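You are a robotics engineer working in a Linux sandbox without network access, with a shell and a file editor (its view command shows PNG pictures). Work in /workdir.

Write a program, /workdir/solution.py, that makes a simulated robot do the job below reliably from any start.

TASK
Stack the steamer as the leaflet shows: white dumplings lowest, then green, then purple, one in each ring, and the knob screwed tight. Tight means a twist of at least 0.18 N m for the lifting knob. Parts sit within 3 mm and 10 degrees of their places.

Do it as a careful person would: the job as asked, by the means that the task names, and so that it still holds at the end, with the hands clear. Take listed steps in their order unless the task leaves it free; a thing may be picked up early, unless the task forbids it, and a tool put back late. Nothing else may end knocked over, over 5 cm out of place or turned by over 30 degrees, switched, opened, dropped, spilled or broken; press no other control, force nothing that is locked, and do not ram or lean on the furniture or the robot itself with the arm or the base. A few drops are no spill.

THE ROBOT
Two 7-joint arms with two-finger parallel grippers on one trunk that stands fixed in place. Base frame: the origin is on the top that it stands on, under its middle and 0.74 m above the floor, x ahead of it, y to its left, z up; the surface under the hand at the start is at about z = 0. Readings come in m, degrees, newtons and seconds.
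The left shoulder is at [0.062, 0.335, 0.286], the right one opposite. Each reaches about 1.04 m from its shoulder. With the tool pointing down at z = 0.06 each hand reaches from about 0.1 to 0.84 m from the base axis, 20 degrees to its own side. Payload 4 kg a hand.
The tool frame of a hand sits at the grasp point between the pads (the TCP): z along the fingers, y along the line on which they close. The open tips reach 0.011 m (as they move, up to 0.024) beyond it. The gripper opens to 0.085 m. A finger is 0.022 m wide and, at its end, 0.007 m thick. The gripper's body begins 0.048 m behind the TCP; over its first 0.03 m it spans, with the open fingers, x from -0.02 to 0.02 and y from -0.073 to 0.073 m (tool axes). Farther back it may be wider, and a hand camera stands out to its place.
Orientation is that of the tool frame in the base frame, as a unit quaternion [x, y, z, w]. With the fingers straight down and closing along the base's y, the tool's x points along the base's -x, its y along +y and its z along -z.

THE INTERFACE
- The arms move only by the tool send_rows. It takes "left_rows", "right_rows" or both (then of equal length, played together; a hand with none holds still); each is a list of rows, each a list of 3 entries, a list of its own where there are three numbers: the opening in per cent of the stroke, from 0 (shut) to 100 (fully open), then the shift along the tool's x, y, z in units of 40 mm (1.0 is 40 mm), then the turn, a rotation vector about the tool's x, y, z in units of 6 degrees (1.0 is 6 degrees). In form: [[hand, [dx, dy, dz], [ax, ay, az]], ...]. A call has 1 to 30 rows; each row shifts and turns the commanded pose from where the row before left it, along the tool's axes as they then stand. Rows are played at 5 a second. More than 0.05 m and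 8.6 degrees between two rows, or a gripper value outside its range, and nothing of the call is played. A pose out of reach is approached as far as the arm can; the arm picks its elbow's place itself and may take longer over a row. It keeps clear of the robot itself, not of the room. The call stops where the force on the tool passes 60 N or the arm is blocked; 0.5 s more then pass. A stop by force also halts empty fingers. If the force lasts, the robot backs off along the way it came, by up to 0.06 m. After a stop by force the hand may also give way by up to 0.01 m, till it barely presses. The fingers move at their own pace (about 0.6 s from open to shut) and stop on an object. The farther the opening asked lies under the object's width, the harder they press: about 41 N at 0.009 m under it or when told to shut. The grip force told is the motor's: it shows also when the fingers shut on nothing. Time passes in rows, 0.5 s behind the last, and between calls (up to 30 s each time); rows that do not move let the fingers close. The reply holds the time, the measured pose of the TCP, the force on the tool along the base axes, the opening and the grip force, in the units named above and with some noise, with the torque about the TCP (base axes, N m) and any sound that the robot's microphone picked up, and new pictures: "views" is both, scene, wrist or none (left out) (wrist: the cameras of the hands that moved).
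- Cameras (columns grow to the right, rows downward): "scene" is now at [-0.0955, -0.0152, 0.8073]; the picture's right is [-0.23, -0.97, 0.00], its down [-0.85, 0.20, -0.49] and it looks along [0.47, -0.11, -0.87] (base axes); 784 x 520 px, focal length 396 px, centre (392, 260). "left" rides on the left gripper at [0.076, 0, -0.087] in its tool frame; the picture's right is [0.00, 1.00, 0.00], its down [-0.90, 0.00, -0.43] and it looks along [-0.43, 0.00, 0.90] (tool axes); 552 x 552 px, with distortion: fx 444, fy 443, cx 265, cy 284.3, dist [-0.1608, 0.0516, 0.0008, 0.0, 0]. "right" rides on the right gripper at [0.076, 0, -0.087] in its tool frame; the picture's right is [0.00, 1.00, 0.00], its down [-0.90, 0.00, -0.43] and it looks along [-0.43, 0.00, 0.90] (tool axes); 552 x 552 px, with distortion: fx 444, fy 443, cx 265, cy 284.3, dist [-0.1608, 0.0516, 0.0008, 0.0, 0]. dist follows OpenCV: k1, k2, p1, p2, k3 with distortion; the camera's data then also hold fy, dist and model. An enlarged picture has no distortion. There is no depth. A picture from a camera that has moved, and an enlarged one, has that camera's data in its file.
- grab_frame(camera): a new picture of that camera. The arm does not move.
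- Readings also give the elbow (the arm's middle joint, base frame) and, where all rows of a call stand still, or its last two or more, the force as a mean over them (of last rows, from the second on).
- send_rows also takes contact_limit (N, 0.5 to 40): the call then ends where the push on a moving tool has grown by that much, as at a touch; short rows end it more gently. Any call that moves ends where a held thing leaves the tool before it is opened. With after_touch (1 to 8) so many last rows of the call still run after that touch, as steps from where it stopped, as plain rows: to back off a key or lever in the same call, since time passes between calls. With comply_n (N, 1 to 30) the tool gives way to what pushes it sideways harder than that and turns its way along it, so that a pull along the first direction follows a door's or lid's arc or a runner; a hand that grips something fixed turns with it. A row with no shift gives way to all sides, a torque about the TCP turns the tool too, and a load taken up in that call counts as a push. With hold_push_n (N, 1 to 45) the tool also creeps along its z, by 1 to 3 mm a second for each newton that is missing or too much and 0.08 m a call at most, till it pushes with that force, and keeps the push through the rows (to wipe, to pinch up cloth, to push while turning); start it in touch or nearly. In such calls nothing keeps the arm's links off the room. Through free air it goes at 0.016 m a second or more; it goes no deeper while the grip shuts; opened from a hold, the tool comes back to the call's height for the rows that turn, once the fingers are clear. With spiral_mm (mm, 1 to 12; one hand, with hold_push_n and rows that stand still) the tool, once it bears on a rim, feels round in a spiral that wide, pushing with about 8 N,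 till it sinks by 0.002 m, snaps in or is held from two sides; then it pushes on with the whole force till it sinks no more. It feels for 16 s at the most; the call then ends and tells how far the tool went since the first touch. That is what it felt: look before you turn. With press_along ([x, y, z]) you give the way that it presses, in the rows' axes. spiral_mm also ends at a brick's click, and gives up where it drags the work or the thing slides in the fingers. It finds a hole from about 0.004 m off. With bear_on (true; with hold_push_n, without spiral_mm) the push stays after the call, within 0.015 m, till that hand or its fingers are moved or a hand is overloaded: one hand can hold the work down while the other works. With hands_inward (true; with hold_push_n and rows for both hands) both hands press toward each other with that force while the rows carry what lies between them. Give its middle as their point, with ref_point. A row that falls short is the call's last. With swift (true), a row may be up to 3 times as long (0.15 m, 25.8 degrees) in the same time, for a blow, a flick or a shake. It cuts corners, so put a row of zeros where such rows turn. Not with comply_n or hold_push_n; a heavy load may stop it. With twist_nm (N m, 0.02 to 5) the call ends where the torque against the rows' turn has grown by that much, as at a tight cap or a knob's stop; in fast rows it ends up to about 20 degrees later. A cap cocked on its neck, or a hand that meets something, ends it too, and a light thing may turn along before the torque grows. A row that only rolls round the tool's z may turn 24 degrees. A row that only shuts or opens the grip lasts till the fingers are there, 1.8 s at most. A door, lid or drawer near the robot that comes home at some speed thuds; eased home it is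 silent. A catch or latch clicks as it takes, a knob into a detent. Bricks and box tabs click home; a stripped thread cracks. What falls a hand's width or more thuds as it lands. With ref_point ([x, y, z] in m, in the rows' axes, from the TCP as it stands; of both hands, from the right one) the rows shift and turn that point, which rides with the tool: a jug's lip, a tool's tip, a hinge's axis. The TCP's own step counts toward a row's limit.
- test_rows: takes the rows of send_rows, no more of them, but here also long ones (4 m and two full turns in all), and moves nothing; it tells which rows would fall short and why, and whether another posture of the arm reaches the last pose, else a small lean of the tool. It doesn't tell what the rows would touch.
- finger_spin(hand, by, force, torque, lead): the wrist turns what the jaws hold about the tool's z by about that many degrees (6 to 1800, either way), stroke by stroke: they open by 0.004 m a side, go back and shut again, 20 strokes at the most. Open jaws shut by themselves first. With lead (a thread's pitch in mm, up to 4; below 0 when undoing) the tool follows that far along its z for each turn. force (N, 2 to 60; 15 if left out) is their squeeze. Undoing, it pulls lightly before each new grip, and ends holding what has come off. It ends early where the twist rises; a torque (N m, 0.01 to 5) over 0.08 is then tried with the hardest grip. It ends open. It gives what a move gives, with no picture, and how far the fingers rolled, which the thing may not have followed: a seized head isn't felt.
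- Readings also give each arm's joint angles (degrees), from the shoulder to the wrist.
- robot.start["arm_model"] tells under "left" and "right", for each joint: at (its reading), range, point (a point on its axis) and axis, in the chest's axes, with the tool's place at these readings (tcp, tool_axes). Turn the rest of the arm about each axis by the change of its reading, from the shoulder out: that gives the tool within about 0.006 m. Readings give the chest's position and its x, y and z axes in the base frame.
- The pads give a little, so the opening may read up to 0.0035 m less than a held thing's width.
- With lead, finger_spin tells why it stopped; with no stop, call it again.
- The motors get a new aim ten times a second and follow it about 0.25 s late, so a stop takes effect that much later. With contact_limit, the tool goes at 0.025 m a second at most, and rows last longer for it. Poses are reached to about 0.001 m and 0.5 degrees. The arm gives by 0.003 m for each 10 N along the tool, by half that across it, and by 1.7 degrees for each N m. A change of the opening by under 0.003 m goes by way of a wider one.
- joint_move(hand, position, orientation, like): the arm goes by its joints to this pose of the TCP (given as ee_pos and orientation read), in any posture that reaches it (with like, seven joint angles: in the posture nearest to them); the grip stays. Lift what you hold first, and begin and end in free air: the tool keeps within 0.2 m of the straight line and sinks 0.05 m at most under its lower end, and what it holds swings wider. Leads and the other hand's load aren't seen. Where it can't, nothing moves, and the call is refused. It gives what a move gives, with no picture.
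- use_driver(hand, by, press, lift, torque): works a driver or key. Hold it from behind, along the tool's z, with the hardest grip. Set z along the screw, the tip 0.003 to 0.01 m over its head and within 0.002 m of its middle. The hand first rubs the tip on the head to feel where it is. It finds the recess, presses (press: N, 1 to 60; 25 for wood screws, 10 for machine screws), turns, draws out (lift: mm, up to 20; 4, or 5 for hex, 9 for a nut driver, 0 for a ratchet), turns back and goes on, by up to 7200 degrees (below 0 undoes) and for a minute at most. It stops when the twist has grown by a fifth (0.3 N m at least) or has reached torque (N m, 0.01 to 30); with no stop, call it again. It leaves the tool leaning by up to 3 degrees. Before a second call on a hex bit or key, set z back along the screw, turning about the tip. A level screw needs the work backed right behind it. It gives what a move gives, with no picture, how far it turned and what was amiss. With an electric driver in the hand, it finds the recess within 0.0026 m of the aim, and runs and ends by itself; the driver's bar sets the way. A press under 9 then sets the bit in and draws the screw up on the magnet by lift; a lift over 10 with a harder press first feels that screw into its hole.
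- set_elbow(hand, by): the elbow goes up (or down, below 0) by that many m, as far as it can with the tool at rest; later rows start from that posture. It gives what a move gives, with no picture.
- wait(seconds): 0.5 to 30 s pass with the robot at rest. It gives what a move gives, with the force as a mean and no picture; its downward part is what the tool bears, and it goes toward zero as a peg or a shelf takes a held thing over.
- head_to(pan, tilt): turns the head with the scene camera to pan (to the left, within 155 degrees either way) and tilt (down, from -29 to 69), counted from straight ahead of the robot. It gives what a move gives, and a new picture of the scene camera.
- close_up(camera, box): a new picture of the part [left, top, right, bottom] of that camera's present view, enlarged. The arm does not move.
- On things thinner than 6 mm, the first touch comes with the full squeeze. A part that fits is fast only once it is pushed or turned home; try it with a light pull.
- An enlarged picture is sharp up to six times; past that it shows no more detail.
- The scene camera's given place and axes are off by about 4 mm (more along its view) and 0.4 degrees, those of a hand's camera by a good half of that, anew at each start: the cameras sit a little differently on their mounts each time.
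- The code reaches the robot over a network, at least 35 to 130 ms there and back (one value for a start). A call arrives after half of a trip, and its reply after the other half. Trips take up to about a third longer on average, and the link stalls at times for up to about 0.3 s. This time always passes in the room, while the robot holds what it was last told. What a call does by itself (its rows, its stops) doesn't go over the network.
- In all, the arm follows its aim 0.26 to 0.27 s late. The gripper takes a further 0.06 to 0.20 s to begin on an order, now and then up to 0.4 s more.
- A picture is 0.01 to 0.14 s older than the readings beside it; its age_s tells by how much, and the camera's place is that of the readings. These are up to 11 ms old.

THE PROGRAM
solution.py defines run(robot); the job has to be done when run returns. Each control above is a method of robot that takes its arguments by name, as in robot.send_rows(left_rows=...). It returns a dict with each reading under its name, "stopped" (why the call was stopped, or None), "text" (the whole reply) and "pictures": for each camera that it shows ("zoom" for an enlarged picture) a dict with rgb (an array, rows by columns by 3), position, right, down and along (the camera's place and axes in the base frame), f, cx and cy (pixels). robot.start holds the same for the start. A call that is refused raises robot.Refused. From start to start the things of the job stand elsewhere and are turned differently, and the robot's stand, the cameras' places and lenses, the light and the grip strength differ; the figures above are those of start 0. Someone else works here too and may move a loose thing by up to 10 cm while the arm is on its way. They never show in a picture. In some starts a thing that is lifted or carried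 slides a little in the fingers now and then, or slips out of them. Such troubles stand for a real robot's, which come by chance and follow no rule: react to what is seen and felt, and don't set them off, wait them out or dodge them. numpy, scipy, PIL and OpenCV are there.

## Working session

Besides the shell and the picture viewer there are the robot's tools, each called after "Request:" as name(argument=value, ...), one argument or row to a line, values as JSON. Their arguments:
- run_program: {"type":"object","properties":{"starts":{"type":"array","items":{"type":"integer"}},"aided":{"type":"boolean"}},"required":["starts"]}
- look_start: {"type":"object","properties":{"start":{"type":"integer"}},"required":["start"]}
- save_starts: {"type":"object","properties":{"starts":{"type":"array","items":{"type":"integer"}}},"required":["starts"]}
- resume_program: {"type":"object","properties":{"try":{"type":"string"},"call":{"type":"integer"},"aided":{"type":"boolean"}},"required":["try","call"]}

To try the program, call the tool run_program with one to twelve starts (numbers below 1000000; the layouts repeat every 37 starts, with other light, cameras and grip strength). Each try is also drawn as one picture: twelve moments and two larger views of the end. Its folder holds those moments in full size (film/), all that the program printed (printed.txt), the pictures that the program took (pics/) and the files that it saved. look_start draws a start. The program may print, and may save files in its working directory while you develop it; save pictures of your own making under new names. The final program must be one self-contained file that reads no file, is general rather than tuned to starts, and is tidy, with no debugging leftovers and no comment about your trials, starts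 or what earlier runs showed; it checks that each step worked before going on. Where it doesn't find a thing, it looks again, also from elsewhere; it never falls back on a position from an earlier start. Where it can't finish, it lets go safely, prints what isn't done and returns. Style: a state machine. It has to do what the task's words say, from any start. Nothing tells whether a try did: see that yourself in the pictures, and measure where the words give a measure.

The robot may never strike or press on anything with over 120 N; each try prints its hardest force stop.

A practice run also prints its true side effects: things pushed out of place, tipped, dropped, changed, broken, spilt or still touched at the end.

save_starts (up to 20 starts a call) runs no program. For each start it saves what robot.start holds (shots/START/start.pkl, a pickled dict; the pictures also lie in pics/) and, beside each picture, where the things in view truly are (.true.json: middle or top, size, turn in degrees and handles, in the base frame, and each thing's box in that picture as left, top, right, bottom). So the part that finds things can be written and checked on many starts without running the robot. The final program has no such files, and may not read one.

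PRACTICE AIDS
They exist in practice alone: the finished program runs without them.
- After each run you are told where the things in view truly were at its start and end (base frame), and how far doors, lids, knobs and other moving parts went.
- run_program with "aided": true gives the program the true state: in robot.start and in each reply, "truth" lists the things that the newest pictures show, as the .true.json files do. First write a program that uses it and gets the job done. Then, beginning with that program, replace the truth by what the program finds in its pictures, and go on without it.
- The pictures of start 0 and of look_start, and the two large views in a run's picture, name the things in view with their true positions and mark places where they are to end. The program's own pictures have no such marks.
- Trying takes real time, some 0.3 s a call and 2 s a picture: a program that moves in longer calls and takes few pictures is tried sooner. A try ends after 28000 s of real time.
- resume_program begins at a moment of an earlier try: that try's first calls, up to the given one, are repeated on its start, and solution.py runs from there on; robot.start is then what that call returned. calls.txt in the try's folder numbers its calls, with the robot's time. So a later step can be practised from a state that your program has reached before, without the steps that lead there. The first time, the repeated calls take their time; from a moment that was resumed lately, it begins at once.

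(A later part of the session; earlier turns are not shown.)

```bash
cd /workdir && cat src/1_parts.py src/2_view.py
```

```text
"""Stack the dumpling steamer as its leaflet shows and screw the knob tight.

The file is laid out from the bottom up: the parts, the cameras, the arms, the
route planner, and last the state machine that does the job.

Lengths are in metres and angles in degrees unless a name says otherwise.  A
hand's pose is the vector (x, y, z, azimuth, tilt): the azimuth is where the
hand's camera side points, and a positive tilt swings the fingertips that way.
The line on which the fingers close always stays level.
"""
from contextlib import suppress
from dataclasses import dataclass, field
from enum import Enum, auto
from functools import cached_property
from itertools import product

import cv2
import numpy as np
from scipy.optimize import least_squares
from scipy.spatial.transform import Rotation

# ---------------------------------------------------------------- the parts

MM = 0.001
UP = np.array([0.0, 0.0, 1.0])
HANDS = ("left", "right")


@dataclass(frozen=True)
class Kind:
    """A kind of part: its outline as (radius, height) in mm, and how it is gripped."""

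    name: str
    colour: str
    count: int
    outline: tuple
    width: float = 0.0      # between the pads
    gap: float = 0.0        # how far the fingers open for it
    squeeze: float = 0.0    # the opening asked for to hold it
    foot: float = 0.0       # the pads' lowest corner over the part's base
    tilts: tuple = ()       # the hand's tilts with which it can be put on the stand
    leans: tuple = ()       # how far from upright it can come to rest after a fall

    @property
    def radius(self):
        return max(r for r, _ in self.outline) * MM

    @property
    def height(self):
        return max(h for _, h in self.outline) * MM

    @property
    def waist(self):
        """The height of its widest part."""
        return np.mean([h for r, h in self.outline if r * MM == self.radius]) * MM

    @property
    def both_ends_alike(self):
        return np.isclose(self.waist, self.height / 2)

    def resting(self, lean, yaw):
        """Its base, counted from the spot under its waist, and its axis when it leans towards `yaw`."""
        up, out = np.cos(np.radians(lean)), np.sin(np.radians(lean))
        lowest = min(h * up - r * out for r, h in self.outline) * MM
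        return -self.waist * out * heading(yaw) - lowest * UP, up * UP + out * heading(yaw)

    def waist_height(self, lean):
        base, axis = self.resting(lean, 0.0)
        return (base + self.waist * axis)[2]

    def ways_to_rest(self, yaws):
        """Upright, and each way of lying at so many yaws, as (lean, yaw)."""
        turn = 180 if self.both_ends_alike else 360
        return [(0, 0.0), *product(self.leans, np.linspace(0, turn, yaws, endpoint=False))]


def dumpling(colour):
    outline = ((16, 0), (18.4, 4), (19.6, 8.5), (19.6, 12.7), (18.3, 17), (15.5, 21.4),
               (10.6, 25.5), (4.4, 30.5))
    return Kind(f"{colour} dumpling", colour, 4, outline, 0.038, 0.054, 0.034, 0.0058,
                (-16, -25, -35), (122, 143))


STAND = Kind("stand", "steel", 1, ((74, 0), (74, 12)))
PLATE = Kind("plate", "steel", 3, ((72, 0), (72, 2)), 0.022, 0.031, 0.0, 0.004, (50,))
SLEEVE = Kind("sleeve", "black", 3, ((11, 0), (11, 31)), 0.022, 0.038, 0.0, 0.012, (50,), (90,))
KNOB = Kind("knob", "red", 1, ((11, 0), (17.4, 5), (17.4, 18), (13, 21), (5, 22.5)),
            0.035, 0.052, 0.0, 0.006, (0,), (90, 180))
BORE = Kind("sleeve's bore", "black", 3, ((6.2, 31),))
ROD_END = Kind("rod's end", "bright", 1, ((2, 186),))
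DUMPLINGS = tuple(dumpling(colour) for colour in ("white", "green", "purple"))
SMALL = (*DUMPLINGS, SLEEVE, KNOB)

# The leaflet's steps as (part, tier).
STEPS = tuple((kind, tier) for tier, filling in enumerate(DUMPLINGS)
              for kind in (PLATE, filling, filling, filling, filling, SLEEVE)) + ((KNOB, 3),)

COLLAR_TOP = 0.028          # the lowest plate rests here
TIER = 0.048                # one hub and one sleeve
HUB_HEIGHT = 0.017
PLATE_SKIN = 0.002
RING_CIRCLE = 0.046
ROD_SIDE = 0.008
ROD_SHOULDER = 0.166        # the square section ends here
ROD_TOP = 0.186
KNOB_LOOSE = 0.179          # the knob's base when it rests on the thread's first turn
TRAY_FLOOR = 0.004
TRAY_RIM = 0.0135
TALLEST = 0.031             # of the small parts
TABLE_WIDTH = 1.195
LEAFLET_WIDTH = 0.42
LEAFLET_LENGTH = 0.31
LEAFLET_LEAN = 28.0


def heading(azimuth):
    """The level unit vector(s) at that azimuth."""
    angle = np.radians(azimuth)
    return np.stack([np.cos(angle), np.sin(angle), np.zeros_like(angle)], -1)


def bearing(vector):
    return np.degrees(np.arctan2(vector[..., 1], vector[..., 0]))


def wrap(angle, period=360.0):
    return (angle + period / 2) % period - period / 2


def apart(a, b):
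    """The level distance between two places."""
    return np.hypot(a[..., 0] - b[..., 0], a[..., 1] - b[..., 1])


def about_z(angle):
    return Rotation.from_euler("z", angle, degrees=True).as_matrix()


def plate_dots():
    """The steam holes of a plate whose rings lie along x and y, from the middle of its base."""
    ring = [RING_CIRCLE * heading(0) + radius * heading(angle)
            for radius, step in ((0.006, 90), (0.013, 30)) for angle in range(0, 360, step)]
    between = [radius * heading(angle) for radius, angle in
               ((0.030, 45), (0.042, 45), (0.054, 45), (0.064, 37), (0.064, 53))]
    quarter = np.array(ring + between) + PLATE_SKIN * UP
    return np.vstack([quarter @ about_z(90 * k).T for k in range(4)])


PLATE_DOTS = plate_dots()
RING_DOTS = PLATE_DOTS[:16] - PLATE_DOTS[:16].mean(0)


@dataclass(eq=False)
class Thing:
    """One part in the room: the spot under its middle, its yaw, and its lean towards that yaw."""

    kind: Kind
    at: np.ndarray
    yaw: float = 0.0
    lean: float = 0.0
    doubtful: bool = False  # it may have fallen over, and has not been looked at for that
    misses: int = 0         # how often the fingers have failed to grip it

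    @property
    def may_lie(self):
        return self.doubtful or self.lean > 0


# ---------------------------------------------------------------- the cameras

def band(value, low, high, soft):
    """1 well inside the bounds, 0 well outside, and a ramp of width `soft` across each."""
    return np.clip(np.minimum(value - low, high - value) / soft + 0.5, 0, 1)


def lookup(image, pixels):
    """The image's values at these (..., 2) pixel places; 0 outside it."""
    flat = pixels.reshape(-1, 2).astype(np.float32)
    padded = np.resize(flat, (-(-len(flat) // 1024), 1024, 2))
    values = cv2.remap(image, padded, None, cv2.INTER_LINEAR)
    return values.reshape(-1, *image.shape[2:])[:len(flat)].reshape(*pixels.shape[:-1], *image.shape[2:])


class View:
    """A picture with its camera.

    `mount` corrects the camera's place (a shift and a rotation vector in its own axes),
    `tint` is the tone that the table's wood has in this camera.  `robot` (spheres as x, y, z,
    radius) and `blinds` (convex bodies, each as points) hide what lies behind them.
    """

    def __init__(self, picture, mount=np.zeros(6), tint=np.zeros(3), robot=(), blinds=()):
        self.picture = picture
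        self.size = np.array(picture["rgb"].shape[1::-1])
        axes = np.column_stack([picture["right"], picture["down"], picture["along"]])
        self.position = np.asarray(picture["position"], float) + axes @ mount[:3]
        self.axes = axes @ Rotation.from_rotvec(mount[3:]).as_matrix()
        self.focal = np.array([picture["f"], picture.get("fy", picture["f"])])
        self.centre = np.array([picture["cx"], picture["cy"]])
        self.lens = np.asarray(picture.get("dist", np.zeros(5)), float)
        self.tint = tint
        self.robot = robot
        self.blinds = blinds
        self.maps = {}

    def project(self, points):
        """The pixels of these points; far outside the picture for those it cannot show."""
        local = (points - self.position) @ self.axes
        depth = np.maximum(local[..., 2], 1e-6)
        x, y = np.clip(local[..., 0] / depth, -3, 3), np.clip(local[..., 1] / depth, -3, 3)
        if self.lens.any():
            k1, k2, p1, p2, k3 = self.lens
            r2 = np.minimum(x * x + y * y, 1.5)
            scale = 1 + r2 * (k1 + r2 * (k2 + r2 * k3))
            x, y = (x * scale + 2 * p1 * x * y + p2 * (r2 + 2 * x * x),
                    y * scale + p1 * (r2 + 2 * y * y) + 2 * p2 * x * y)
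        return np.stack([x, y], -1) * self.focal + self.centre

    def on_plane(self, pixels, point, normal=UP):
        """Where the rays through these pixels meet a plane."""
        flat = ((pixels - self.centre) / self.focal).reshape(-1, 1, 2)
        ideal = cv2.undistortPointsIter(flat, np.eye(3), self.lens, None, None, (3, 20, 1e-8))
        rays = np.column_stack([ideal[:, 0], np.ones(len(flat))]) @ self.axes.T
        return self.position + rays * ((point - self.position) @ normal / (rays @ normal))[:, None]

    def scale_at(self, point):
        """Pixels for each metre at that point."""
        return self.focal[0] / max((point - self.position) @ self.axes[:, 2], 0.02)

    def sample(self, image, points):
        return lookup(image, self.project(points))

    @cached_property
    def smooth(self):
        return cv2.GaussianBlur(self.picture["rgb"].astype(np.float32), (0, 0), 0.7)

    @cached_property
    def tone(self):
        """Logarithms of red to green, of blue to green and of the brightness, less the tint."""
        red, green, blue = cv2.split(self.smooth + 4)
        tone = np.log(np.dstack([red / green, blue / green, (red + green + blue) / 3]))
        return (tone - self.tint).astype(np.float32)

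    @cached_property
    def clear(self):
        """1 where neither the robot nor a blind hides the parts on the table."""
        mask = np.ones(self.size[::-1], np.float32)
        for *centre, radius in self.robot:
            radius += 0.0015 + 0.15 * radius
            offset = centre - self.position
            distance = np.linalg.norm(offset)
            if offset @ self.axes[:, 2] < 0.25 * distance or distance < 1.3 * radius:
                continue
            across = np.linalg.svd(offset[None])[2][1:]
            rim = heading(np.arange(0, 360, 22.5))[:, :2] @ across
            rim *= radius / np.sqrt(1 - (radius / distance) ** 2)
            rim = np.maximum(centre + rim, (-np.inf, -np.inf, TALLEST))
            cv2.fillConvexPoly(mask, cv2.convexHull(self.project(rim).astype(np.int32)), 0)
        for points in self.blinds:
            offsets = points - self.position
            points = points[offsets @ self.axes[:, 2] > 0.4 * np.linalg.norm(offsets, axis=1)]
            if len(points) > 3:
                cv2.fillConvexPoly(mask, cv2.convexHull(self.project(points).astype(np.int32)), 0)
        return mask

    def likeness(self, colour):
        """How well each pixel fits a colour, from 0 to 1."""
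        if colour not in self.maps:
            self.maps[colour] = likeness(self.tone, colour).astype(np.float32)
        return self.maps[colour]

    def relief(self, colour):
        """A map that falls by about 1 or more across the edge of a part of that colour."""
        if (colour, "relief") not in self.maps:
            self.maps[colour, "relief"] = relief(self.tone, colour).astype(np.float32)
        return self.maps[colour, "relief"]


def likeness(tone, colour):
    red, blue, light = np.moveaxis(tone, -1, 0)
    far = 9.0
    if colour == "wood":
        return band(red, -0.07, 0.14, 0.02) * band(blue, -0.22, 0.11, 0.02) * band(light, -0.6, far, 0.1)
    if colour == "green":
        return band(red, -far, -0.2, 0.15) * band(blue, -far, -0.17, 0.2)
    if colour == "purple":
        return band(red, 0.07, 0.5, 0.12) * band(blue, 0.4, far, 0.2)
    if colour == "red":
        return band(red, 0.42, far, 0.3) * band(light, -1.9, far, 0.2)
    if colour == "blue":
        return band(red, -far, -0.29, 0.06) * band(blue, 0.3, far, 0.06)
    if colour == "white":
        return band(red, -0.27, -0.04, 0.05) * band(blue, 0.03, 0.33, 0.06) * band(light, -0.6, far, 0.2)
    grey = band(red, -0.29, -0.04, 0.05) * band(blue, 0.11, 0.42, 0.06)
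    if colour == "steel":
        return grey * band(light, -0.5, far, 0.1)
    if colour == "slate":
        return np.maximum(grey * band(light, -far, -0.3, 0.1), band(light, -far, -1.0, 0.1))
    dark = band(light, -far, -0.85, 0.3) * band(red, -0.45, 0.25, 0.1)
    return np.maximum(dark, grey * band(light, -far, -0.5, 0.2))


def relief(tone, colour):
    red, blue, light = np.moveaxis(tone, -1, 0)
    if colour == "white":
        shade = np.minimum(light + 0.2, 0)
        return -np.sqrt(((red + 0.12) / 0.09) ** 2 + ((blue - 0.15) / 0.09) ** 2 + (shade / 0.35) ** 2)
    if colour == "black":
        return likeness(tone, colour) - light / 0.8
    if colour == "steel":
        return likeness(tone, colour)
    if colour == "bright":
        return light / 0.3
    return {"green": -red - blue, "purple": red + blue, "red": red}[colour] / 0.6


def level_grid(centre, half_size, step):
    """Points of a level square grid; rows run along x and columns along y."""
    ticks = np.arange(-half_size, half_size + step / 2, step)
    x, y = np.meshgrid(ticks, ticks, indexing="ij")
    return centre + np.stack([x, y, np.zeros_like(x)], -1)


def wood_tint(view, points):
    """The tone of the table top: the commonest of the warm tones at these places."""
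    tones = view.sample(view.tone, points)[view.sample(view.clear, points) > 0.99]
    warmth = tones[:, 0] - tones[:, 1]
    tint = np.median(tones[warmth >= np.percentile(warmth, 80)], 0)
    for _ in range(5):
        gaps = np.linalg.norm(tones[:, :2] - tint[:2], axis=1)
        tint = np.median(tones[gaps <= max(0.12, gaps.min())], 0)
    return view.tint + tint


def peaks(score, spacing, least):
    """The local maxima of a map that reach `least`, highest first, as (row, column)."""
    score = score.copy()
    found = []
    while score.max() >= least and len(found) < 40:
        row, column = np.unravel_index(np.argmax(score), score.shape)
        found.append((row, column))
        cv2.circle(score, (int(column), int(row)), int(spacing), -1, -1)
    return found


def disc_score(like, valid, inner, outer):
    """How much more a disc fits a colour than the band round it, over the valid cells."""
    reach = int(np.ceil(outer[1]))
    radius = np.hypot(*np.mgrid[-reach:reach + 1, -reach:reach + 1])
    means = []
    for kernel in (radius <= inner, (radius >= outer[0]) & (radius <= outer[1])):
        kernel = (kernel / kernel.sum()).astype(np.float32)
        means.append(cv2.filter2D(like * valid, -1, kernel)
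                     / np.maximum(cv2.filter2D(valid, -1, kernel), 0.4))
    return means[0] - means[1]


# -- round parts, by their outlines

SEEN = 0.45                 # the share of a part's outline that has to fit where it is expected


def outline(view, kind, base, axis=UP, count=72):
    """Points on a part's outline as this camera sees it, and their outward normals in the picture."""
< truncated lines 365-381 >
...hat lies on an edge of that colour, and the
    share that is in view."""
    pixels = view.project(rim + shifts[:, None])
    inside, outside = pixels - reach * normals, pixels + reach * normals
    seen = lookup(view.clear, outside)
    edge = np.tanh(1.5 * np.maximum(lookup(view.relief(colour), inside) - lookup(view.relief(colour), outside), 0))
    in_view = seen.mean(1)
    return (edge * seen).mean(1) / np.maximum(in_view, 0.35), in_view


def fit_outline(view, kind, base, axis=UP, span=0.008, ways=np.eye(3)[:2]):
    """Slide a part along two directions till its outline fits the picture.

    Returns its base, the share of the outline that fits and the share that is in view.
    """
    scale = view.scale_at(base)
    while True:
        rim, normals = outline(view, kind, base, axis)
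        shifts = level_grid(np.zeros(3), span, span / 6).reshape(-1, 3)[:, :2] @ ways
        reach = max(1.6, span / 6 * scale)
        score, in_view = edge_fit(view, kind.colour, rim, normals, shifts, reach)
        near_best = np.maximum(score - 0.97 * score.max(), 0) + 1e-12
        if span * scale < 3:
            best = np.argmax(score)
            return base + near_best @ shifts / near_best.sum(), score[best], in_view[best]
        base = base + shifts[np.argmax(score)]
        span /= 3


def face_and_ground(view, kind, base, axis):
    """Pixels all over a part's visible face, and in a band round it."""
    rim, normals = outline(view, kind, base, axis, 36)
    pixels, scale = view.project(rim), view.scale_at(base)
    return (np.vstack([pixels.mean(0) + share * (pixels - pixels.mean(0)) for share in (0.3, 0.55, 0.8)]),
            np.vstack([pixels + normals * (1.5 + gap * scale) for gap in (0.002, 0.005)]))


def colour_shares(view, kind, base, axis=UP):
    """The shares of a part's visible face, and of a band round it, that have its colour."""
    return [(lookup(view.likeness(kind.colour), where) * lookup(view.clear, where)).sum()
            / max(lookup(view.clear, where).sum(), 20) for where in face_and_ground(view, kind, base, axis)]


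@dataclass
class Sighting:
    """Where a view puts a small part, and how well its outline and its face bear that out."""

    at: np.ndarray
    fit: float
    in_view: float
    face: float
    contrast: float
    stands_out: bool

    @property
    def confirms(self):
        """Whether this will do for a part that is expected there.  Shade dulls a colour, but not its contrast."""
        if self.fit <= SEEN:
            return False
        return self.face > (0.3 if self.fit > 0.55 else 0.5) or (self.face > 0.02 and self.contrast > 1)


def fit_small(view, thing):
    """Fit a small part near its spot, standing or lying as it is thought to.

    An upright sleeve on dark ground is known by its bore, if the view is close enough to show that.
    """
    kind = thing.kind
    offset, axis = kind.resting(thing.lean, thing.yaw)
    base, fit, in_view = fit_outline(view, kind, thing.at + offset, axis, span=0.009)
    stands_out = colour_shares(view, kind, base, axis)[1] < (fit - 0.62 if kind is SLEEVE else 0.35)
    if kind is SLEEVE and not thing.lean and (fit < 0.8 or not stands_out) and view.scale_at(base) > 1000:
        by_bore = fit_outline(view, BORE, thing.at, span=0.009)
        if by_bore[1] > max(fit + 0.1, 0.88):
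            base, fit, in_view, stands_out = *by_bore, True
    face, ground = (np.median(lookup(view.relief(kind.colour), where))
                    for where in face_and_ground(view, kind, base, axis))
    return Sighting(base - offset, fit, in_view, colour_shares(view, kind, base, axis)[0], face - ground, stands_out)


def knob_hole(view, base, axis):
    """1 if the dark hole under a knob shows, -1 if it should but does not, and 0 if it is turned away."""
    towards = view.position - base
    if towards @ axis > -0.4 * np.linalg.norm(towards):
        return 0
    across = np.linalg.svd(axis[None])[2][1:]
    circle = heading(np.arange(0, 360, 30))[:, :2] @ across
    middles = base + level_grid(np.zeros(3), 0.003, 0.001).reshape(-1, 1, 3)[..., :2] @ across
    hole, neck = (view.sample(view.tone, middles + radius * circle)[..., 2] for radius in (0.0015, 0.006))
    return 1 if (np.sort(neck)[:, 1] - hole.mean(1)).max() > 0.3 else -1


def how_it_rests(views, thing):
    """The spot, lean and yaw of a small part that fit these views best, and how well they fit."""
    options = []
    for lean, yaw in thing.kind.ways_to_rest(24):
        offset, axis = thing.kind.resting(lean, yaw)
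        bases, fits, _ = zip(*(fit_outline(view, thing.kind, thing.at + offset, axis) for view in views))
        spot = np.average(bases, 0, np.add(fits, 1e-6)) - offset
        # The knob has much the same outline either way up.
        holes = [knob_hole(view, base, axis) for view, base in zip(views, bases) if thing.kind is KNOB]
        options.append((spot, lean, yaw, np.mean(fits) + 0.03 * (lean == 0) + 0.06 * sum(holes)))
    return max(options, key=lambda option: option[-1])


def likely_places(view, room, kind, centre, half_size):
    """Where a square of the table shows a patch like a small part's, or like a sleeve's bore."""
    step = 0.002
    cues = [(view.likeness(kind.colour), 0.015, 0.85 * kind.radius, kind.radius + np.array([0.008, 0.016]))]
    if kind is SLEEVE:
        cues.append((view.relief("black"), TRAY_FLOOR + SLEEVE.height, 0.0045, np.array([0.0075, 0.01])))
    places = []
    for image, height, inner, outer in cues:
        grid = level_grid(np.array([*centre[:2], height]), half_size, step)
        pixels = view.project(grid)
        score = disc_score(lookup(image, pixels), lookup(view.clear, pixels), inner / step, outer / step)
        score *= room.on_table(grid) * (lookup(view.likeness(kind.colour), pixels) > 0.5)
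        places += [grid[cell] for cell in peaks(score, 1.6 * kind.radius / step, 0.3)]
    return places


def find_small(view, bench, kind, centre, half_size):
    """The parts of a small kind that show in a square of the table, the clearest first.

    They are taken to stand upright unless one of that kind has been dropped.
    """
    dropped, found = kind in bench.dropped, []
    for place, (lean, yaw) in product(likely_places(view, bench.room, kind, centre, half_size),
                                      kind.ways_to_rest(12) if dropped else [(0, 0.0)]):
        thing = Thing(kind, bench.spot_under(place), yaw, lean, doubtful=dropped)
        seen = fit_small(view, thing)
        # Dark edges and the robot's own fingers can pass for half a sleeve.
        if (seen.fit > (0.7 if lean else 0.5) and seen.face > 0.65 and seen.stands_out
                and seen.in_view > (0.8 if kind is SLEEVE else 0.45)):
            thing.at = seen.at
            found.append((seen.fit * seen.face * min(seen.in_view + 0.2, 1), thing))
    things = []
    for _, thing in sorted(found, key=lambda entry: -entry[0]):
        if all(apart(thing.at, other.at) > 1.6 * kind.radius for other in things):
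            things.append(thing)
    return things


# -- plates, by their steam holes

def find_dots(view, centre, half_size):
    """The pixels of the small dark dots on a level steel face round `centre`."""
    step = 0.0004
    grid = level_grid(centre, half_size, step)
    pixels = view.project(grid)
    grey = lookup(view.smooth.mean(2), pixels)
    kernel = cv2.getStructuringElement(cv2.MORPH_ELLIPSE, (13, 13))
    around = cv2.morphologyEx(grey, cv2.MORPH_CLOSE, kernel)
    depth = (around - grey) / (around + 10)
    mask = (depth > np.maximum(0.55 * cv2.dilate(depth, kernel), 0.12)) & (around > 45)
    _, _, stats, middles = cv2.connectedComponentsWithStats(mask.astype(np.uint8))
    width, height, area = stats[1:, 2:].T
    round_dot = ((area >= 10) & (np.maximum(width, height) <= 12)
                 & (np.maximum(width, height) <= 1.8 * np.minimum(width, height))
                 & (area > 0.55 * width * height))
    middles = middles[1:][round_dot]
    if not len(middles):
        return np.zeros((0, 2))
    return view.project(lookup(grid.astype(np.float32), middles).astype(float))


def holes_shown(view, ring, yaw):
    """The share of a ring's steam holes that show; a dumpling in the ring covers them all."""
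    dots, grey = ring + RING_DOTS @ about_z(yaw).T, view.smooth.mean(2)
    around = np.sort(view.sample(grey, dots[:, None] + 0.0026 * heading(np.arange(0, 360, 60))))[:, 1]
    return np.mean((around - view.sample(grey, dots)) / (around + 10) > 0.04)


def plate_axes(yaw, lean):
    """A plate's axes for its yaw and a small lean (a level rotation vector in radians)."""
    return Rotation.from_rotvec([*lean, 0]).as_matrix() @ about_z(yaw)


@dataclass
class PlateFit:
    at: np.ndarray
    yaw: float
    axes: np.ndarray
    dots: np.ndarray        # the matched dots, in the plate's own axes
    pixels: np.ndarray

    @property
    def lean(self):
        return np.degrees(np.arccos(min(self.axes[2, 2], 1)))


def match_dots(view, pixels, at, axes, within):
    """Pairs of a plate's dots and the pixels that lie on them."""
    local = (view.on_plane(pixels, at + PLATE_SKIN * axes[:, 2], axes[:, 2]) - at) @ axes
    gaps = apart(local[:, None], PLATE_DOTS[None])
    paired = gaps.min(1) < within
    return PLATE_DOTS[gaps.argmin(1)[paired]], pixels[paired]


def vote_plate(view, pixels, near, span, lean):
    """The base and yaw of a plate with this lean that explain the most dots."""
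    axes = plate_axes(0, lean)
    local = ((view.on_plane(pixels, near + PLATE_SKIN * axes[:, 2], axes[:, 2]) - near) @ axes)[:, :2]
    cell = 0.001
    cells = 2 * int(span / cell) + 1
    best = (0, near, 0.0)
    for yaw in np.arange(0, 90, 1.5):
        middles = (local[:, None] - (PLATE_DOTS @ about_z(yaw).T)[None, :, :2]).reshape(-1, 2)
        index = np.round(middles / cell).astype(int) + cells // 2
        index = index[((index >= 0) & (index < cells)).all(1)]
        votes = np.bincount(index @ [cells, 1], minlength=cells * cells).reshape(cells, cells)
        votes = cv2.GaussianBlur(votes.astype(np.float32), (3, 3), 0.9)
        if votes.max() > best[0]:
            middle = (np.array(np.unravel_index(np.argmax(votes), votes.shape)) - cells // 2) * cell
            best = (votes.max(), near + axes[:, :2] @ middle, yaw)
    return best


def find_plate(view, near, span, free=False, leans=((0.0, 0.0),), least=22):
    """Find a plate whose base is within `span` of `near`.

    It is taken as level and at that height unless `free`.  `leans` are the leans to start from.
    """
    pixels = find_dots(view, near + PLATE_SKIN * UP, span + PLATE.radius)
    if len(pixels) < least:
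        return None
    (_, at, yaw), lean = max(((vote_plate(view, pixels, near, span, lean), lean) for lean in leans),
                             key=lambda entry: entry[0][0])
    values = np.array([*at, np.radians(yaw), *lean])
    loose = [0, 1, 2, 3, 4, 5] if free else [0, 1, 3]

    def pose(some):
        values[loose] = some
        return values[:3].copy(), plate_axes(np.degrees(values[3]), values[4:])

    def misses(some):
        at, axes = pose(some)
        return (view.project(at + dots @ axes.T) - seen).ravel()

    for within in (0.0018, 0.0015, 0.001):
        dots, seen = match_dots(view, pixels, *pose(values[loose]), within)
        if len(dots) < least:
            return None
        pose(least_squares(misses, values[loose], loss="soft_l1", x_scale=0.01).x)
    at, axes = pose(values[loose])
    return PlateFit(at, np.degrees(values[3]), axes, dots, seen)


def find_plate_askew(view, spot):
    """Find a plate near a spot that has come down with one edge on something, or None."""
    fits = [find_plate(view, spot + PLATE.radius * lean * UP, 0.11, free=True,
                       leans=lean * heading(np.arange(0, 360, 45 if lean else 360))[:, :2])
            for lean in np.radians((0, 7, 14))]
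    fit = max(filter(None, fits), key=lambda fit: len(fit.dots), default=None)
    return fit if fit and fit.lean > 2.5 else None


def calibrate_mount(sightings, height):
    """A hand camera's mount from several (view, PlateFit) of one plate that lies level at that height.

    Returns the mount and the worst miss, counted in the arm's usual errors.
    """
    def misses(mount):
        places, turns = [], []
        for view, fit in sightings:
            mounted = View(view.picture, mount)
            turn = mounted.axes @ view.axes.T
            axes = turn @ fit.axes
            places.append(mounted.position + turn @ (fit.at - view.position))
            turns.append([*axes[:2, 2], np.radians(wrap(bearing(axes[:, 0]) - sightings[0][1].yaw, 90))])
        places = places - np.append(np.mean(places, 0)[:2], height)
        turns = turns - np.mean(turns, 0) * UP
        return np.concatenate([places.ravel() / 0.0004, turns.ravel() / 0.0026, mount[:3] / 0.0025, mount[3:] / 0.004])

    result = least_squares(misses, np.zeros(6), x_scale=0.001)
    return result.x, np.abs(result.fun[:-6]).max()


def align_mount(sightings):
    """The scene camera's mount from (picture, pixel, true place) of a few things.

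    One of them may have been moved since its picture, so each is also left out in turn.
    """
    def misses(mount, trusted):
        gaps = [View(picture, mount).on_plane(pixel, place)[0, :2] - place[:2]
                for picture, pixel, place in trusted]
        left_out = [4.0 * (len(sightings) - len(trusted))]
        return np.concatenate([np.ravel(gaps) / 0.0007, mount[:3] / 0.008, mount[3:] / 0.008, left_out])

    fits = [least_squares(misses, np.zeros(6), x_scale=0.001, args=(sightings[:k] + sightings[k + 1:],))
            for k in range(len(sightings) + 1)]
    return min(fits, key=lambda fit: fit.cost).x


# -- the rod, by its square section seen from above

def fit_rod(view, near):
    """The rod's middle and the yaw of its faces, and how clearly they show."""
    side = np.linspace(-0.42, 0.42, 12) * ROD_SIDE
    light = view.tone[..., 2].copy()
    centre, yaw, span, turn = np.array([*near[:2], ROD_SHOULDER]), 45.0, 0.003, 45.0
    for _ in range(3):
        shifts = level_grid(np.zeros(3), span, span / 8).reshape(-1, 1, 3)
        reach = max(span / 8, 0.00015)
        options = []
        for angle in yaw + np.linspace(-turn, turn, 19):
            normals = np.repeat(heading(angle + np.arange(0, 360, 90)), len(side), 0)
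            rim = centre + normals * ROD_SIDE / 2 + np.cross(UP, normals) * np.tile(side, 4)[:, None]
            step = (view.sample(light, rim + shifts + reach * normals)
                    - view.sample(light, rim + shifts - reach * normals))
            score = (np.abs(step) / (np.abs(step) + 0.3)).mean(1)
            options.append((score.max(), angle, centre + shifts[np.argmax(score), 0]))
        score, yaw, centre = max(options, key=lambda entry: entry[0])
        span, turn = span / 4, turn / 5
    return centre * [1, 1, 0], yaw, score
```

```bash
cd /workdir && cat src/7_bench.py src/3_room.py
```

```text
# ---------------------------------------------------------------- what is known of the table

RING_SLACK = 0.0022         # how far a dumpling may be seen from the middle of its ring
KEPT_SLACK = 0.0028         # the same for one that has already passed
ELBOW_ROOM = 0.106          # nearer to the rod, a part may be out of reach once the stack is tall


def circle_round(centre, radius):
    return centre + radius * heading(np.arange(0.0, 360.0, 15.0))


def seat_height(kind, tier):
    """The height of a part's base in the finished stack."""
    plate = COLLAR_TOP + tier * TIER
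    return plate + (PLATE_SKIN if kind in DUMPLINGS else HUB_HEIGHT if kind is SLEEVE else 0.0)


class Bench:
    """The room, the stand, the parts that are stacked on it and those that still lie about."""

    def __init__(self, room):
        self.room = room
        self.stand = None
        self.stacked = []
        self.loose = []
        self.dropped = set()    # the kinds of which a part may have fallen

    def may_be_toppled(self, kind):
        return kind in self.dropped and kind in SMALL

    def of_kind(self, kind):
        """The loose parts of a kind, without those that the fingers keep missing."""
        return [thing for thing in self.loose if thing.kind is kind and thing.misses < 3]

    def crowding(self, next_kind):
        """The small parts for later steps that stand too near the stack."""
        return [thing for kind in SMALL if kind is not next_kind for thing in self.of_kind(kind)
                if PLATE.radius < apart(thing.at, self.stand.at) < ELBOW_ROOM and not thing.doubtful]

    def still_loose(self, kind):
        return kind.count - sum(thing.kind is kind for thing in self.stacked)

    def steps_left(self):
        return [(kind, tier) for number, (kind, tier) in enumerate(STEPS)
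                if sum(later is kind for later, _ in STEPS[number:]) <= self.still_loose(kind)]

    @property
    def tiers(self):
        return PLATE.count - self.still_loose(PLATE)

    @property
    def top_plate(self):
        return next((thing for thing in reversed(self.stacked) if thing.kind is PLATE), None)

    def rings(self):
        plate = self.top_plate
        return plate.at + RING_CIRCLE * heading(plate.yaw + np.arange(0, 360, 90)) + PLATE_SKIN * UP

    def top_dumplings(self):
        return [thing for thing in self.stacked
                if thing.kind in DUMPLINGS and thing.at[2] > self.top_plate.at[2]]

    def free_rings(self):
        return np.array([ring for ring in self.rings()
                         if all(apart(ring, thing.at) > 0.02 for thing in self.top_dumplings())])

    def on_stand(self, point):
        return self.stand is not None and apart(point, self.stand.at) < PLATE.radius

    def spot_under(self, point):
        """Where a part would rest that came down at this place."""
        floor = self.room.floor(point)
        if self.on_stand(point):
            floor = STAND.height if self.top_plate is None else self.top_plate.at[2] + PLATE_SKIN
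        return np.array([*point[:2], floor])

    def let_lie(self, kind, point, yaw):
        """Note a part that has left the fingers over this place, unless it may have gone down the rod."""
        if kind in DUMPLINGS or not self.on_stand(point):
            self.loose.append(Thing(kind, self.spot_under(point), yaw, doubtful=self.may_be_toppled(kind)))

    def strike_off(self, *things):
        self.loose = [thing for thing in self.loose if thing not in things]

    def top_plate_seen(self, fit):
        """Carry the stack along to where its top plate is seen."""
        plate = self.top_plate
        middle, turn = plate.at * [1, 1, 0], wrap(fit.yaw - plate.yaw, 90)
        for thing in (self.stand, *self.stacked):
            thing.at = fit.at * [1, 1, 0] + about_z(turn) @ (thing.at - middle)
            thing.yaw += turn
        self.stand.at = plate.at * [1, 1, 0]

    def dumplings_shown(self, view):
        """The bases of the dumplings that a view from above shows on the top plate.

        In the plate's glare a white one has hardly any outline, but still covers its ring's holes.
        """
        kind, rings = DUMPLINGS[self.tiers - 1], self.rings()
        holes = np.array([holes_shown(view, ring, self.top_plate.yaw) for ring in rings])
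        between = rings.mean(0) + (rings - rings.mean(0)) @ about_z(45).T
        fits = [fit_outline(view, kind, near, span=0.02) for near in (*rings, *between)]
        bases = []
        for base, fit, _ in sorted(fits, key=lambda found: -found[1]):
            if fit > SEEN and all(apart(base, other) > 1.5 * kind.radius for other in (*bases, *rings[holes > 0.95])):
                bases.append(base)
        for ring in rings[holes < 0.4]:
            if all(apart(ring, base) > kind.radius for base in bases):
                base, fit, _ = fit_outline(view, kind, ring, span=0.006)
                bases.append(base if fit > 0.23 else ring)
        return bases

    def read_top_tier(self, view):
        """List what a view from above shows on the top plate and the rod; a dumpling off its ring counts as loose."""
        tier, passed = self.tiers - 1, self.top_dumplings()
        self.stacked = [thing for thing in self.stacked if thing.at[2] <= self.top_plate.at[2]]
        self.strike_off(*(thing for thing in self.loose if self.on_stand(thing.at) and not thing.may_lie))
        fallen = [thing for thing in self.loose if self.on_stand(thing.at)]
        for base in self.dumplings_shown(view):
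            known = any(apart(base, thing.at) < 0.003 for thing in passed)
            if known or all(apart(base, thing.at) > 0.03 for thing in fallen):
                in_ring = apart(base, self.rings()).min() < (KEPT_SLACK if known else RING_SLACK)
                (self.stacked if in_ring else self.loose).append(Thing(DUMPLINGS[tier], base))
        rod, fit, _ = fit_outline(view, ROD_END, self.stand.at, span=0.003)
        if fit > 0.7 and apart(rod, self.stand.at) < 0.0025:
            self.stand.at = rod
        sleeve = Thing(SLEEVE, self.stand.at + seat_height(SLEEVE, tier) * UP)
        knob = Thing(KNOB, self.stand.at + KNOB_LOOSE * UP)
        if colour_shares(view, KNOB, knob.at)[0] > 0.6:
            self.stacked += [sleeve, knob]
        elif fit_outline(view, SLEEVE, sleeve.at, span=0.003)[1] > 0.6:
            self.stacked.append(sleeve)

    def blinds(self, stack=True):
        """The leaflet, whose print looks like parts, and the stack, whose parts are not loose."""
        blinds = [self.room.leaflet.face()]
        if stack and self.stand is not None:
            top = STAND.height if self.top_plate is None else self.top_plate.at[2] + PLATE_SKIN
            rim = circle_round(self.stand.at, STAND.radius + 0.002)
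            blinds.append(np.vstack([rim, rim + top * UP]))
            rod = circle_round(self.stand.at, 0.008)
            blinds.append(np.vstack([rod, rod + ROD_TOP * UP]))
            for thing in self.stacked[-5:]:
                if thing.kind is not PLATE:
                    rim = circle_round(thing.at, thing.kind.radius + 0.002)
                    blinds.append(np.vstack([rim, rim + thing.kind.height * UP]))
        return blinds

    def obstacles(self, without=None, rod=True):
        balls, drums = [], []
        if self.stand is not None:
            top = STAND.height if self.top_plate is None else self.top_plate.at[2] - 0.002
            drums += [(*self.stand.at[:2], STAND.radius, 0, top), (*self.stand.at[:2], 0.012, 0, COLLAR_TOP - 0.004)]
            drums += [(*self.stand.at[:2], 0.0057, 0, ROD_TOP)] if rod else []
        for thing in self.loose + (self.top_dumplings() if self.top_plate else []):
            x, y, z = thing.at
            if thing is without:
                continue
            if thing.may_lie:
                balls.append((x, y, z + 0.015, 0.021))
            elif thing.kind in DUMPLINGS:
                balls.append((x, y, z + 0.0105, 0.02))
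            elif thing.kind is PLATE:
                drums += [(x, y, PLATE.radius, 0, z + 0.006), (x, y, 0.011, 0, z + HUB_HEIGHT)]
            else:
                drums.append((x, y, thing.kind.radius, 0, z + thing.kind.height))
        return Obstacles(balls, drums)

    def take_in(self, view, centre, half_size, sure=True):
        """Bring the small loose parts up to date from a view.  Returns those that it shows.

        Only a `sure` view moves known parts and drops those whose places it shows empty.
        """
        self.strike_off(*(thing for thing in self.loose if not self.still_loose(thing.kind)))
        shown = []
        for kind in filter(self.still_loose, SMALL):
            known = [thing for thing in self.loose if thing.kind is kind]
            for thing in known if sure else []:
                if view.sample(view.clear, circle_round(thing.at + 0.015 * UP, kind.radius)).mean() > 0.4:
                    seen = fit_small(view, thing)
                    if seen.confirms:
                        thing.at = self.spot_under(seen.at)
                        shown.append(thing)
            for found in find_small(view, self, kind, centre, half_size):
                if (any(apart(found.at, plate.at) < PLATE.radius for plate in self.of_kind(PLATE))
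                        or Obstacles(view.robot).gap(np.append(found.at, 0.0)[None])[0] < 0.005):
                    continue
                same = min((thing for thing in known if apart(thing.at, found.at) < 0.02),
                           key=lambda thing: apart(thing.at, found.at), default=found)
                if same is found:
                    self.loose.append(found)
                elif sure and same not in shown:
                    same.at, same.doubtful = found.at, found.doubtful
                shown.append(same)
            for thing in known if sure else []:
                rim = circle_round(thing.at + 0.015 * UP, kind.radius + 0.01)
                if thing not in shown and view.sample(view.clear, rim).mean() > 0.9:
                    if colour_shares(view, kind, thing.at)[0] < 0.3:
                        self.strike_off(thing)
        return shown

    def free_spots(self, kind):
        """Places in the middle of the table with room round them, best first."""
        middle = np.array([0.3, self.stand.at[1] / 2, 0.0])
        spots = level_grid(middle, 0.25, 0.02).reshape(-1, 3)
        probes = np.column_stack([spots + 0.002 * UP, np.full(len(spots), kind.radius)])[:, None]
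        room = np.minimum.reduce([
            self.obstacles().gap(probes), Obstacles(boxes=self.room.rims()).gap(probes) + 0.025,
            Obstacles(balls=TRUNK, boxes=self.room.furniture()).gap(probes) - 0.04])
        order = np.argsort(apart(spots, middle) - 4 * np.minimum(room, 0.06))
        chosen = []
        for spot in spots[order[(room[order] > 0.032) & (apart(spots[order], self.stand.at) > ELBOW_ROOM + 0.015)]]:
            if len(chosen) < 6 and all(apart(spot, other) > 0.05 for other in chosen):
                chosen.append(self.spot_under(spot))
        return np.array(chosen)


# ---------------------------------------------------------------- the room

@dataclass
class Box:
    centre: np.ndarray
    half: np.ndarray
    axes: np.ndarray = field(default_factory=lambda: np.eye(3))

    def local(self, points):
        return (points - self.centre) @ self.axes

    def face(self):
        """Points all over the side that faces the box's -x."""
        ticks = np.linspace(-1, 1, 30)
        face = np.stack(np.meshgrid([-1], ticks, ticks), -1).reshape(-1, 3)
        return self.centre + face * self.half @ self.axes.T

    def distance(self, points):
        beyond = np.abs(self.local(points)) - self.half
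        return np.linalg.norm(np.maximum(beyond, 0), axis=-1) + np.minimum(beyond.max(-1), 0)


def box_between(low, high):
    low, high = np.array(low), np.array(high)
    return Box((low + high) / 2, (high - low) / 2)


@dataclass
class Room:
    """The table's edges, and the leaflet and trays on it."""

    back: float
    left: float
    right: float
    leaflet: Box
    trays: list

    def floor(self, point):
        """The height of the surface under a place."""
        on_tray = any((np.abs(tray.local(point)[:2]) < tray.half[:2]).all() for tray in self.trays)
        return TRAY_FLOOR if on_tray else 0.0

    def on_table(self, points):
        x, y = points[..., 0], points[..., 1]
        return (x > -0.04) & (x < self.back - 0.015) & (y > self.right + 0.015) & (y < self.left - 0.005)

    def furniture(self):
        """The walls, the counter on the left with what stands on it, and the leaflet."""
        foot = self.leaflet.centre - self.leaflet.half[2] * self.leaflet.axes[:, 2]
        ahead = heading(bearing(self.leaflet.axes[:, 0]))
        prop = Box(foot + 0.15 * ahead + 0.05 * UP, np.array([0.08, LEAFLET_WIDTH / 2, 0.05]),
                   about_z(bearing(ahead)))
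        counter = box_between((self.back - 0.63, self.left - 0.012, -1), (2, 2, 0.18))
        cooker = box_between((self.back - 0.37, self.left + 0.01, -1), (2, 2, 0.43))
        clutter = box_between((self.back - 0.55, self.left + 0.09, -1), (2, 2, 2))
        return [box_between((self.back, -2, -1), (2, 2, 2)), box_between((-2, -2, -1), (2, self.right, 2)),
                counter, cooker, clutter, self.leaflet, prop]

    def rims(self):
        boxes = []
        for tray, along, side in product(self.trays, (0, 1), (-1, 1)):
            half = tray.half.copy()
            half[along] = 0.003
            boxes.append(Box(tray.centre + side * (tray.half[along] - 0.003) * tray.axes[:, along],
                             half, tray.axes))
        return boxes


def fit_tray(views, tray):
    """The tray with each of its sides moved to where the wood begins in these views."""
    shifts = np.arange(-0.02, 0.0205, 0.001)
    options = []
    for turn in np.arange(-2, 2.1, 0.5):
        axes, score, sides = about_z(turn) @ tray.axes, 0.0, []
        for along, side in product((0, 1), (-1, 1)):
            out = side * axes[:, along]
            line = tray.centre * [1, 1, 0] + tray.half[along] * out
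            points = (line + shifts[:, None, None] * out
                      + np.linspace(-0.85, 0.85, 50)[:, None] * tray.half[1 - along] * axes[:, 1 - along])
            steps = -0.5 * np.abs(shifts)
            for view in views:
                edge = points + TRAY_RIM * UP * ((view.position - line) @ out < 0)
                inside, outside = (view.sample(view.likeness("wood"), edge + way * out) for way in (-0.002, 0.002))
                steps = steps + ((outside - inside) * view.sample(view.clear, edge)).mean(1)
            score += steps.max()
            sides.append(side * (tray.half[along] + shifts[np.argmax(steps)]))
        low, high = np.reshape(sides, (2, 2)).T
        options.append((score, Box(tray.centre + axes[:, :2] @ (low + high) / 2,
                                   np.append((high - low) / 2, tray.half[2]), axes)))
    return max(options, key=lambda option: option[0])[1]


class TableMap:
    """The colours of the table from above, gathered from several views."""

    STEP = 0.003

    def __init__(self, views):
        self.views = views
        self.grid = level_grid(np.array([0.4, 0.0, 0.006]), 0.96, self.STEP)[140:-140]
        self.x, self.y = self.grid[:, 0, 0], self.grid[0, :, 1]
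        pixels = [view.project(self.grid) for view in views]
        seen = [lookup(view.clear, where) for view, where in zip(views, pixels)]
        self.valid = (sum(seen) > 0.9).astype(np.float32)
        self.like = {
            colour: self.valid * sum(lookup(view.likeness(colour), where) * weight
                                     for view, where, weight in zip(views, pixels, seen))
            / np.maximum(sum(seen), 0.9)
            for colour in ("wood", "steel", "blue", "slate")}

    def edges(self):
        """The table's back, left and right edges: those that take in the most of its colours."""
        gain = self.like["wood"] + self.like["blue"] - 0.25 * self.valid
        total = np.cumsum(gain[(self.x > 0.0) & (self.x < 0.75)].sum(0))
        width = round(TABLE_WIDTH / self.STEP)
        right = np.argmax(total[width:] - total[:-width])
        rows = self.x > 0.3
        back = np.argmax(np.cumsum((gain + 0.1 * self.valid)[rows, right:right + width].sum(1)))
        return self.x[rows][back], self.y[right + width], self.y[right]

    def leaflet(self, back, left, right):
        """The leaflet, by the straight foot of a pale sheet of its width."""
        half, depth, front = round(LEAFLET_WIDTH / 2 / self.STEP), 12, 5
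        kernel = np.zeros((2 * depth + 1, 2 * half + 25), np.float32)
        kernel[depth:, 12:-12] = 2 / ((depth + 1) * (2 * half + 1))
        kernel[depth - front:depth, 12:-12] = -1 / (front * (2 * half + 1))
        kernel[depth:, :10] = kernel[depth:, -10:] = -0.25 / (10 * (depth + 1))
        pale = self.like["steel"] + 0.5 * (1 - self.valid)
        allowed = np.outer((self.x > 0.3) & (self.x < back - 0.08), (self.y > right) & (self.y < left))
        options = []
        for yaw in np.arange(-12, 13, 1.5):
            padded = np.pad(kernel, ((20, 20), (5, 5)))
            middle = (padded.shape[1] // 2, padded.shape[0] // 2)
            turned = cv2.warpAffine(padded, cv2.getRotationMatrix2D(middle, yaw, 1), padded.shape[::-1])
            score = cv2.filter2D(pale, -1, turned) * allowed
            options.append((score.max(), yaw, np.unravel_index(np.argmax(score), score.shape)))
        _, yaw, cell = max(options)
        axes = about_z(yaw) @ Rotation.from_euler("y", LEAFLET_LEAN, degrees=True).as_matrix()
        half = np.array([0.003, LEAFLET_WIDTH / 2 + 0.005, LEAFLET_LENGTH / 2])
        return Box(self.grid[cell] * [1, 1, 0] + half[2] * axes[:, 2], half, axes)

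    def tray(self, colour, table):
        """The largest patch of that colour on the table as a tray, or None."""
        mask = ((self.like[colour] > 0.5) & table).astype(np.uint8)
        thin = 9 if colour == "slate" else 2
        mask = cv2.morphologyEx(mask, cv2.MORPH_CLOSE, np.ones((3, 3)))
        mask = cv2.morphologyEx(mask, cv2.MORPH_OPEN, cv2.getStructuringElement(cv2.MORPH_ELLIPSE, (thin, thin)))
        count, labels, stats, _ = cv2.connectedComponentsWithStats(mask)
        if count < 2 or stats[1:, 4].max() * self.STEP ** 2 < 0.01:
            return None
        cells = self.grid[labels == 1 + np.argmax(stats[1:, 4])]
        middle, size, yaw = cv2.minAreaRect(cells[:, :2].astype(np.float32))
        rough = Box(np.array([*middle, TRAY_RIM / 2]), np.array([*size, TRAY_RIM]) / 2, about_z(yaw))
        return fit_tray(self.views, rough)

    def room(self):
        edges = self.edges()
        room = Room(*edges, self.leaflet(*edges), [])
        table = room.on_table(self.grid) & (room.leaflet.distance(self.grid) > 0.008)
        table &= room.furniture()[-1].distance(self.grid) > 0.05
        room.trays = [tray for tray in (self.tray("blue", table), self.tray("slate", table)) if tray]
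        return room

    def discs(self, room):
        """The middles of the steel discs: the plates and the stand's foot."""
        cells = PLATE.radius / self.STEP
        score = disc_score(self.like["steel"], self.valid, cells - 1, (cells + 2, cells + 5))
        score *= room.on_table(self.grid)
        return [self.grid[cell] * [1, 1, 0] for cell in peaks(score, 1.5 * cells, 0.4)]
```

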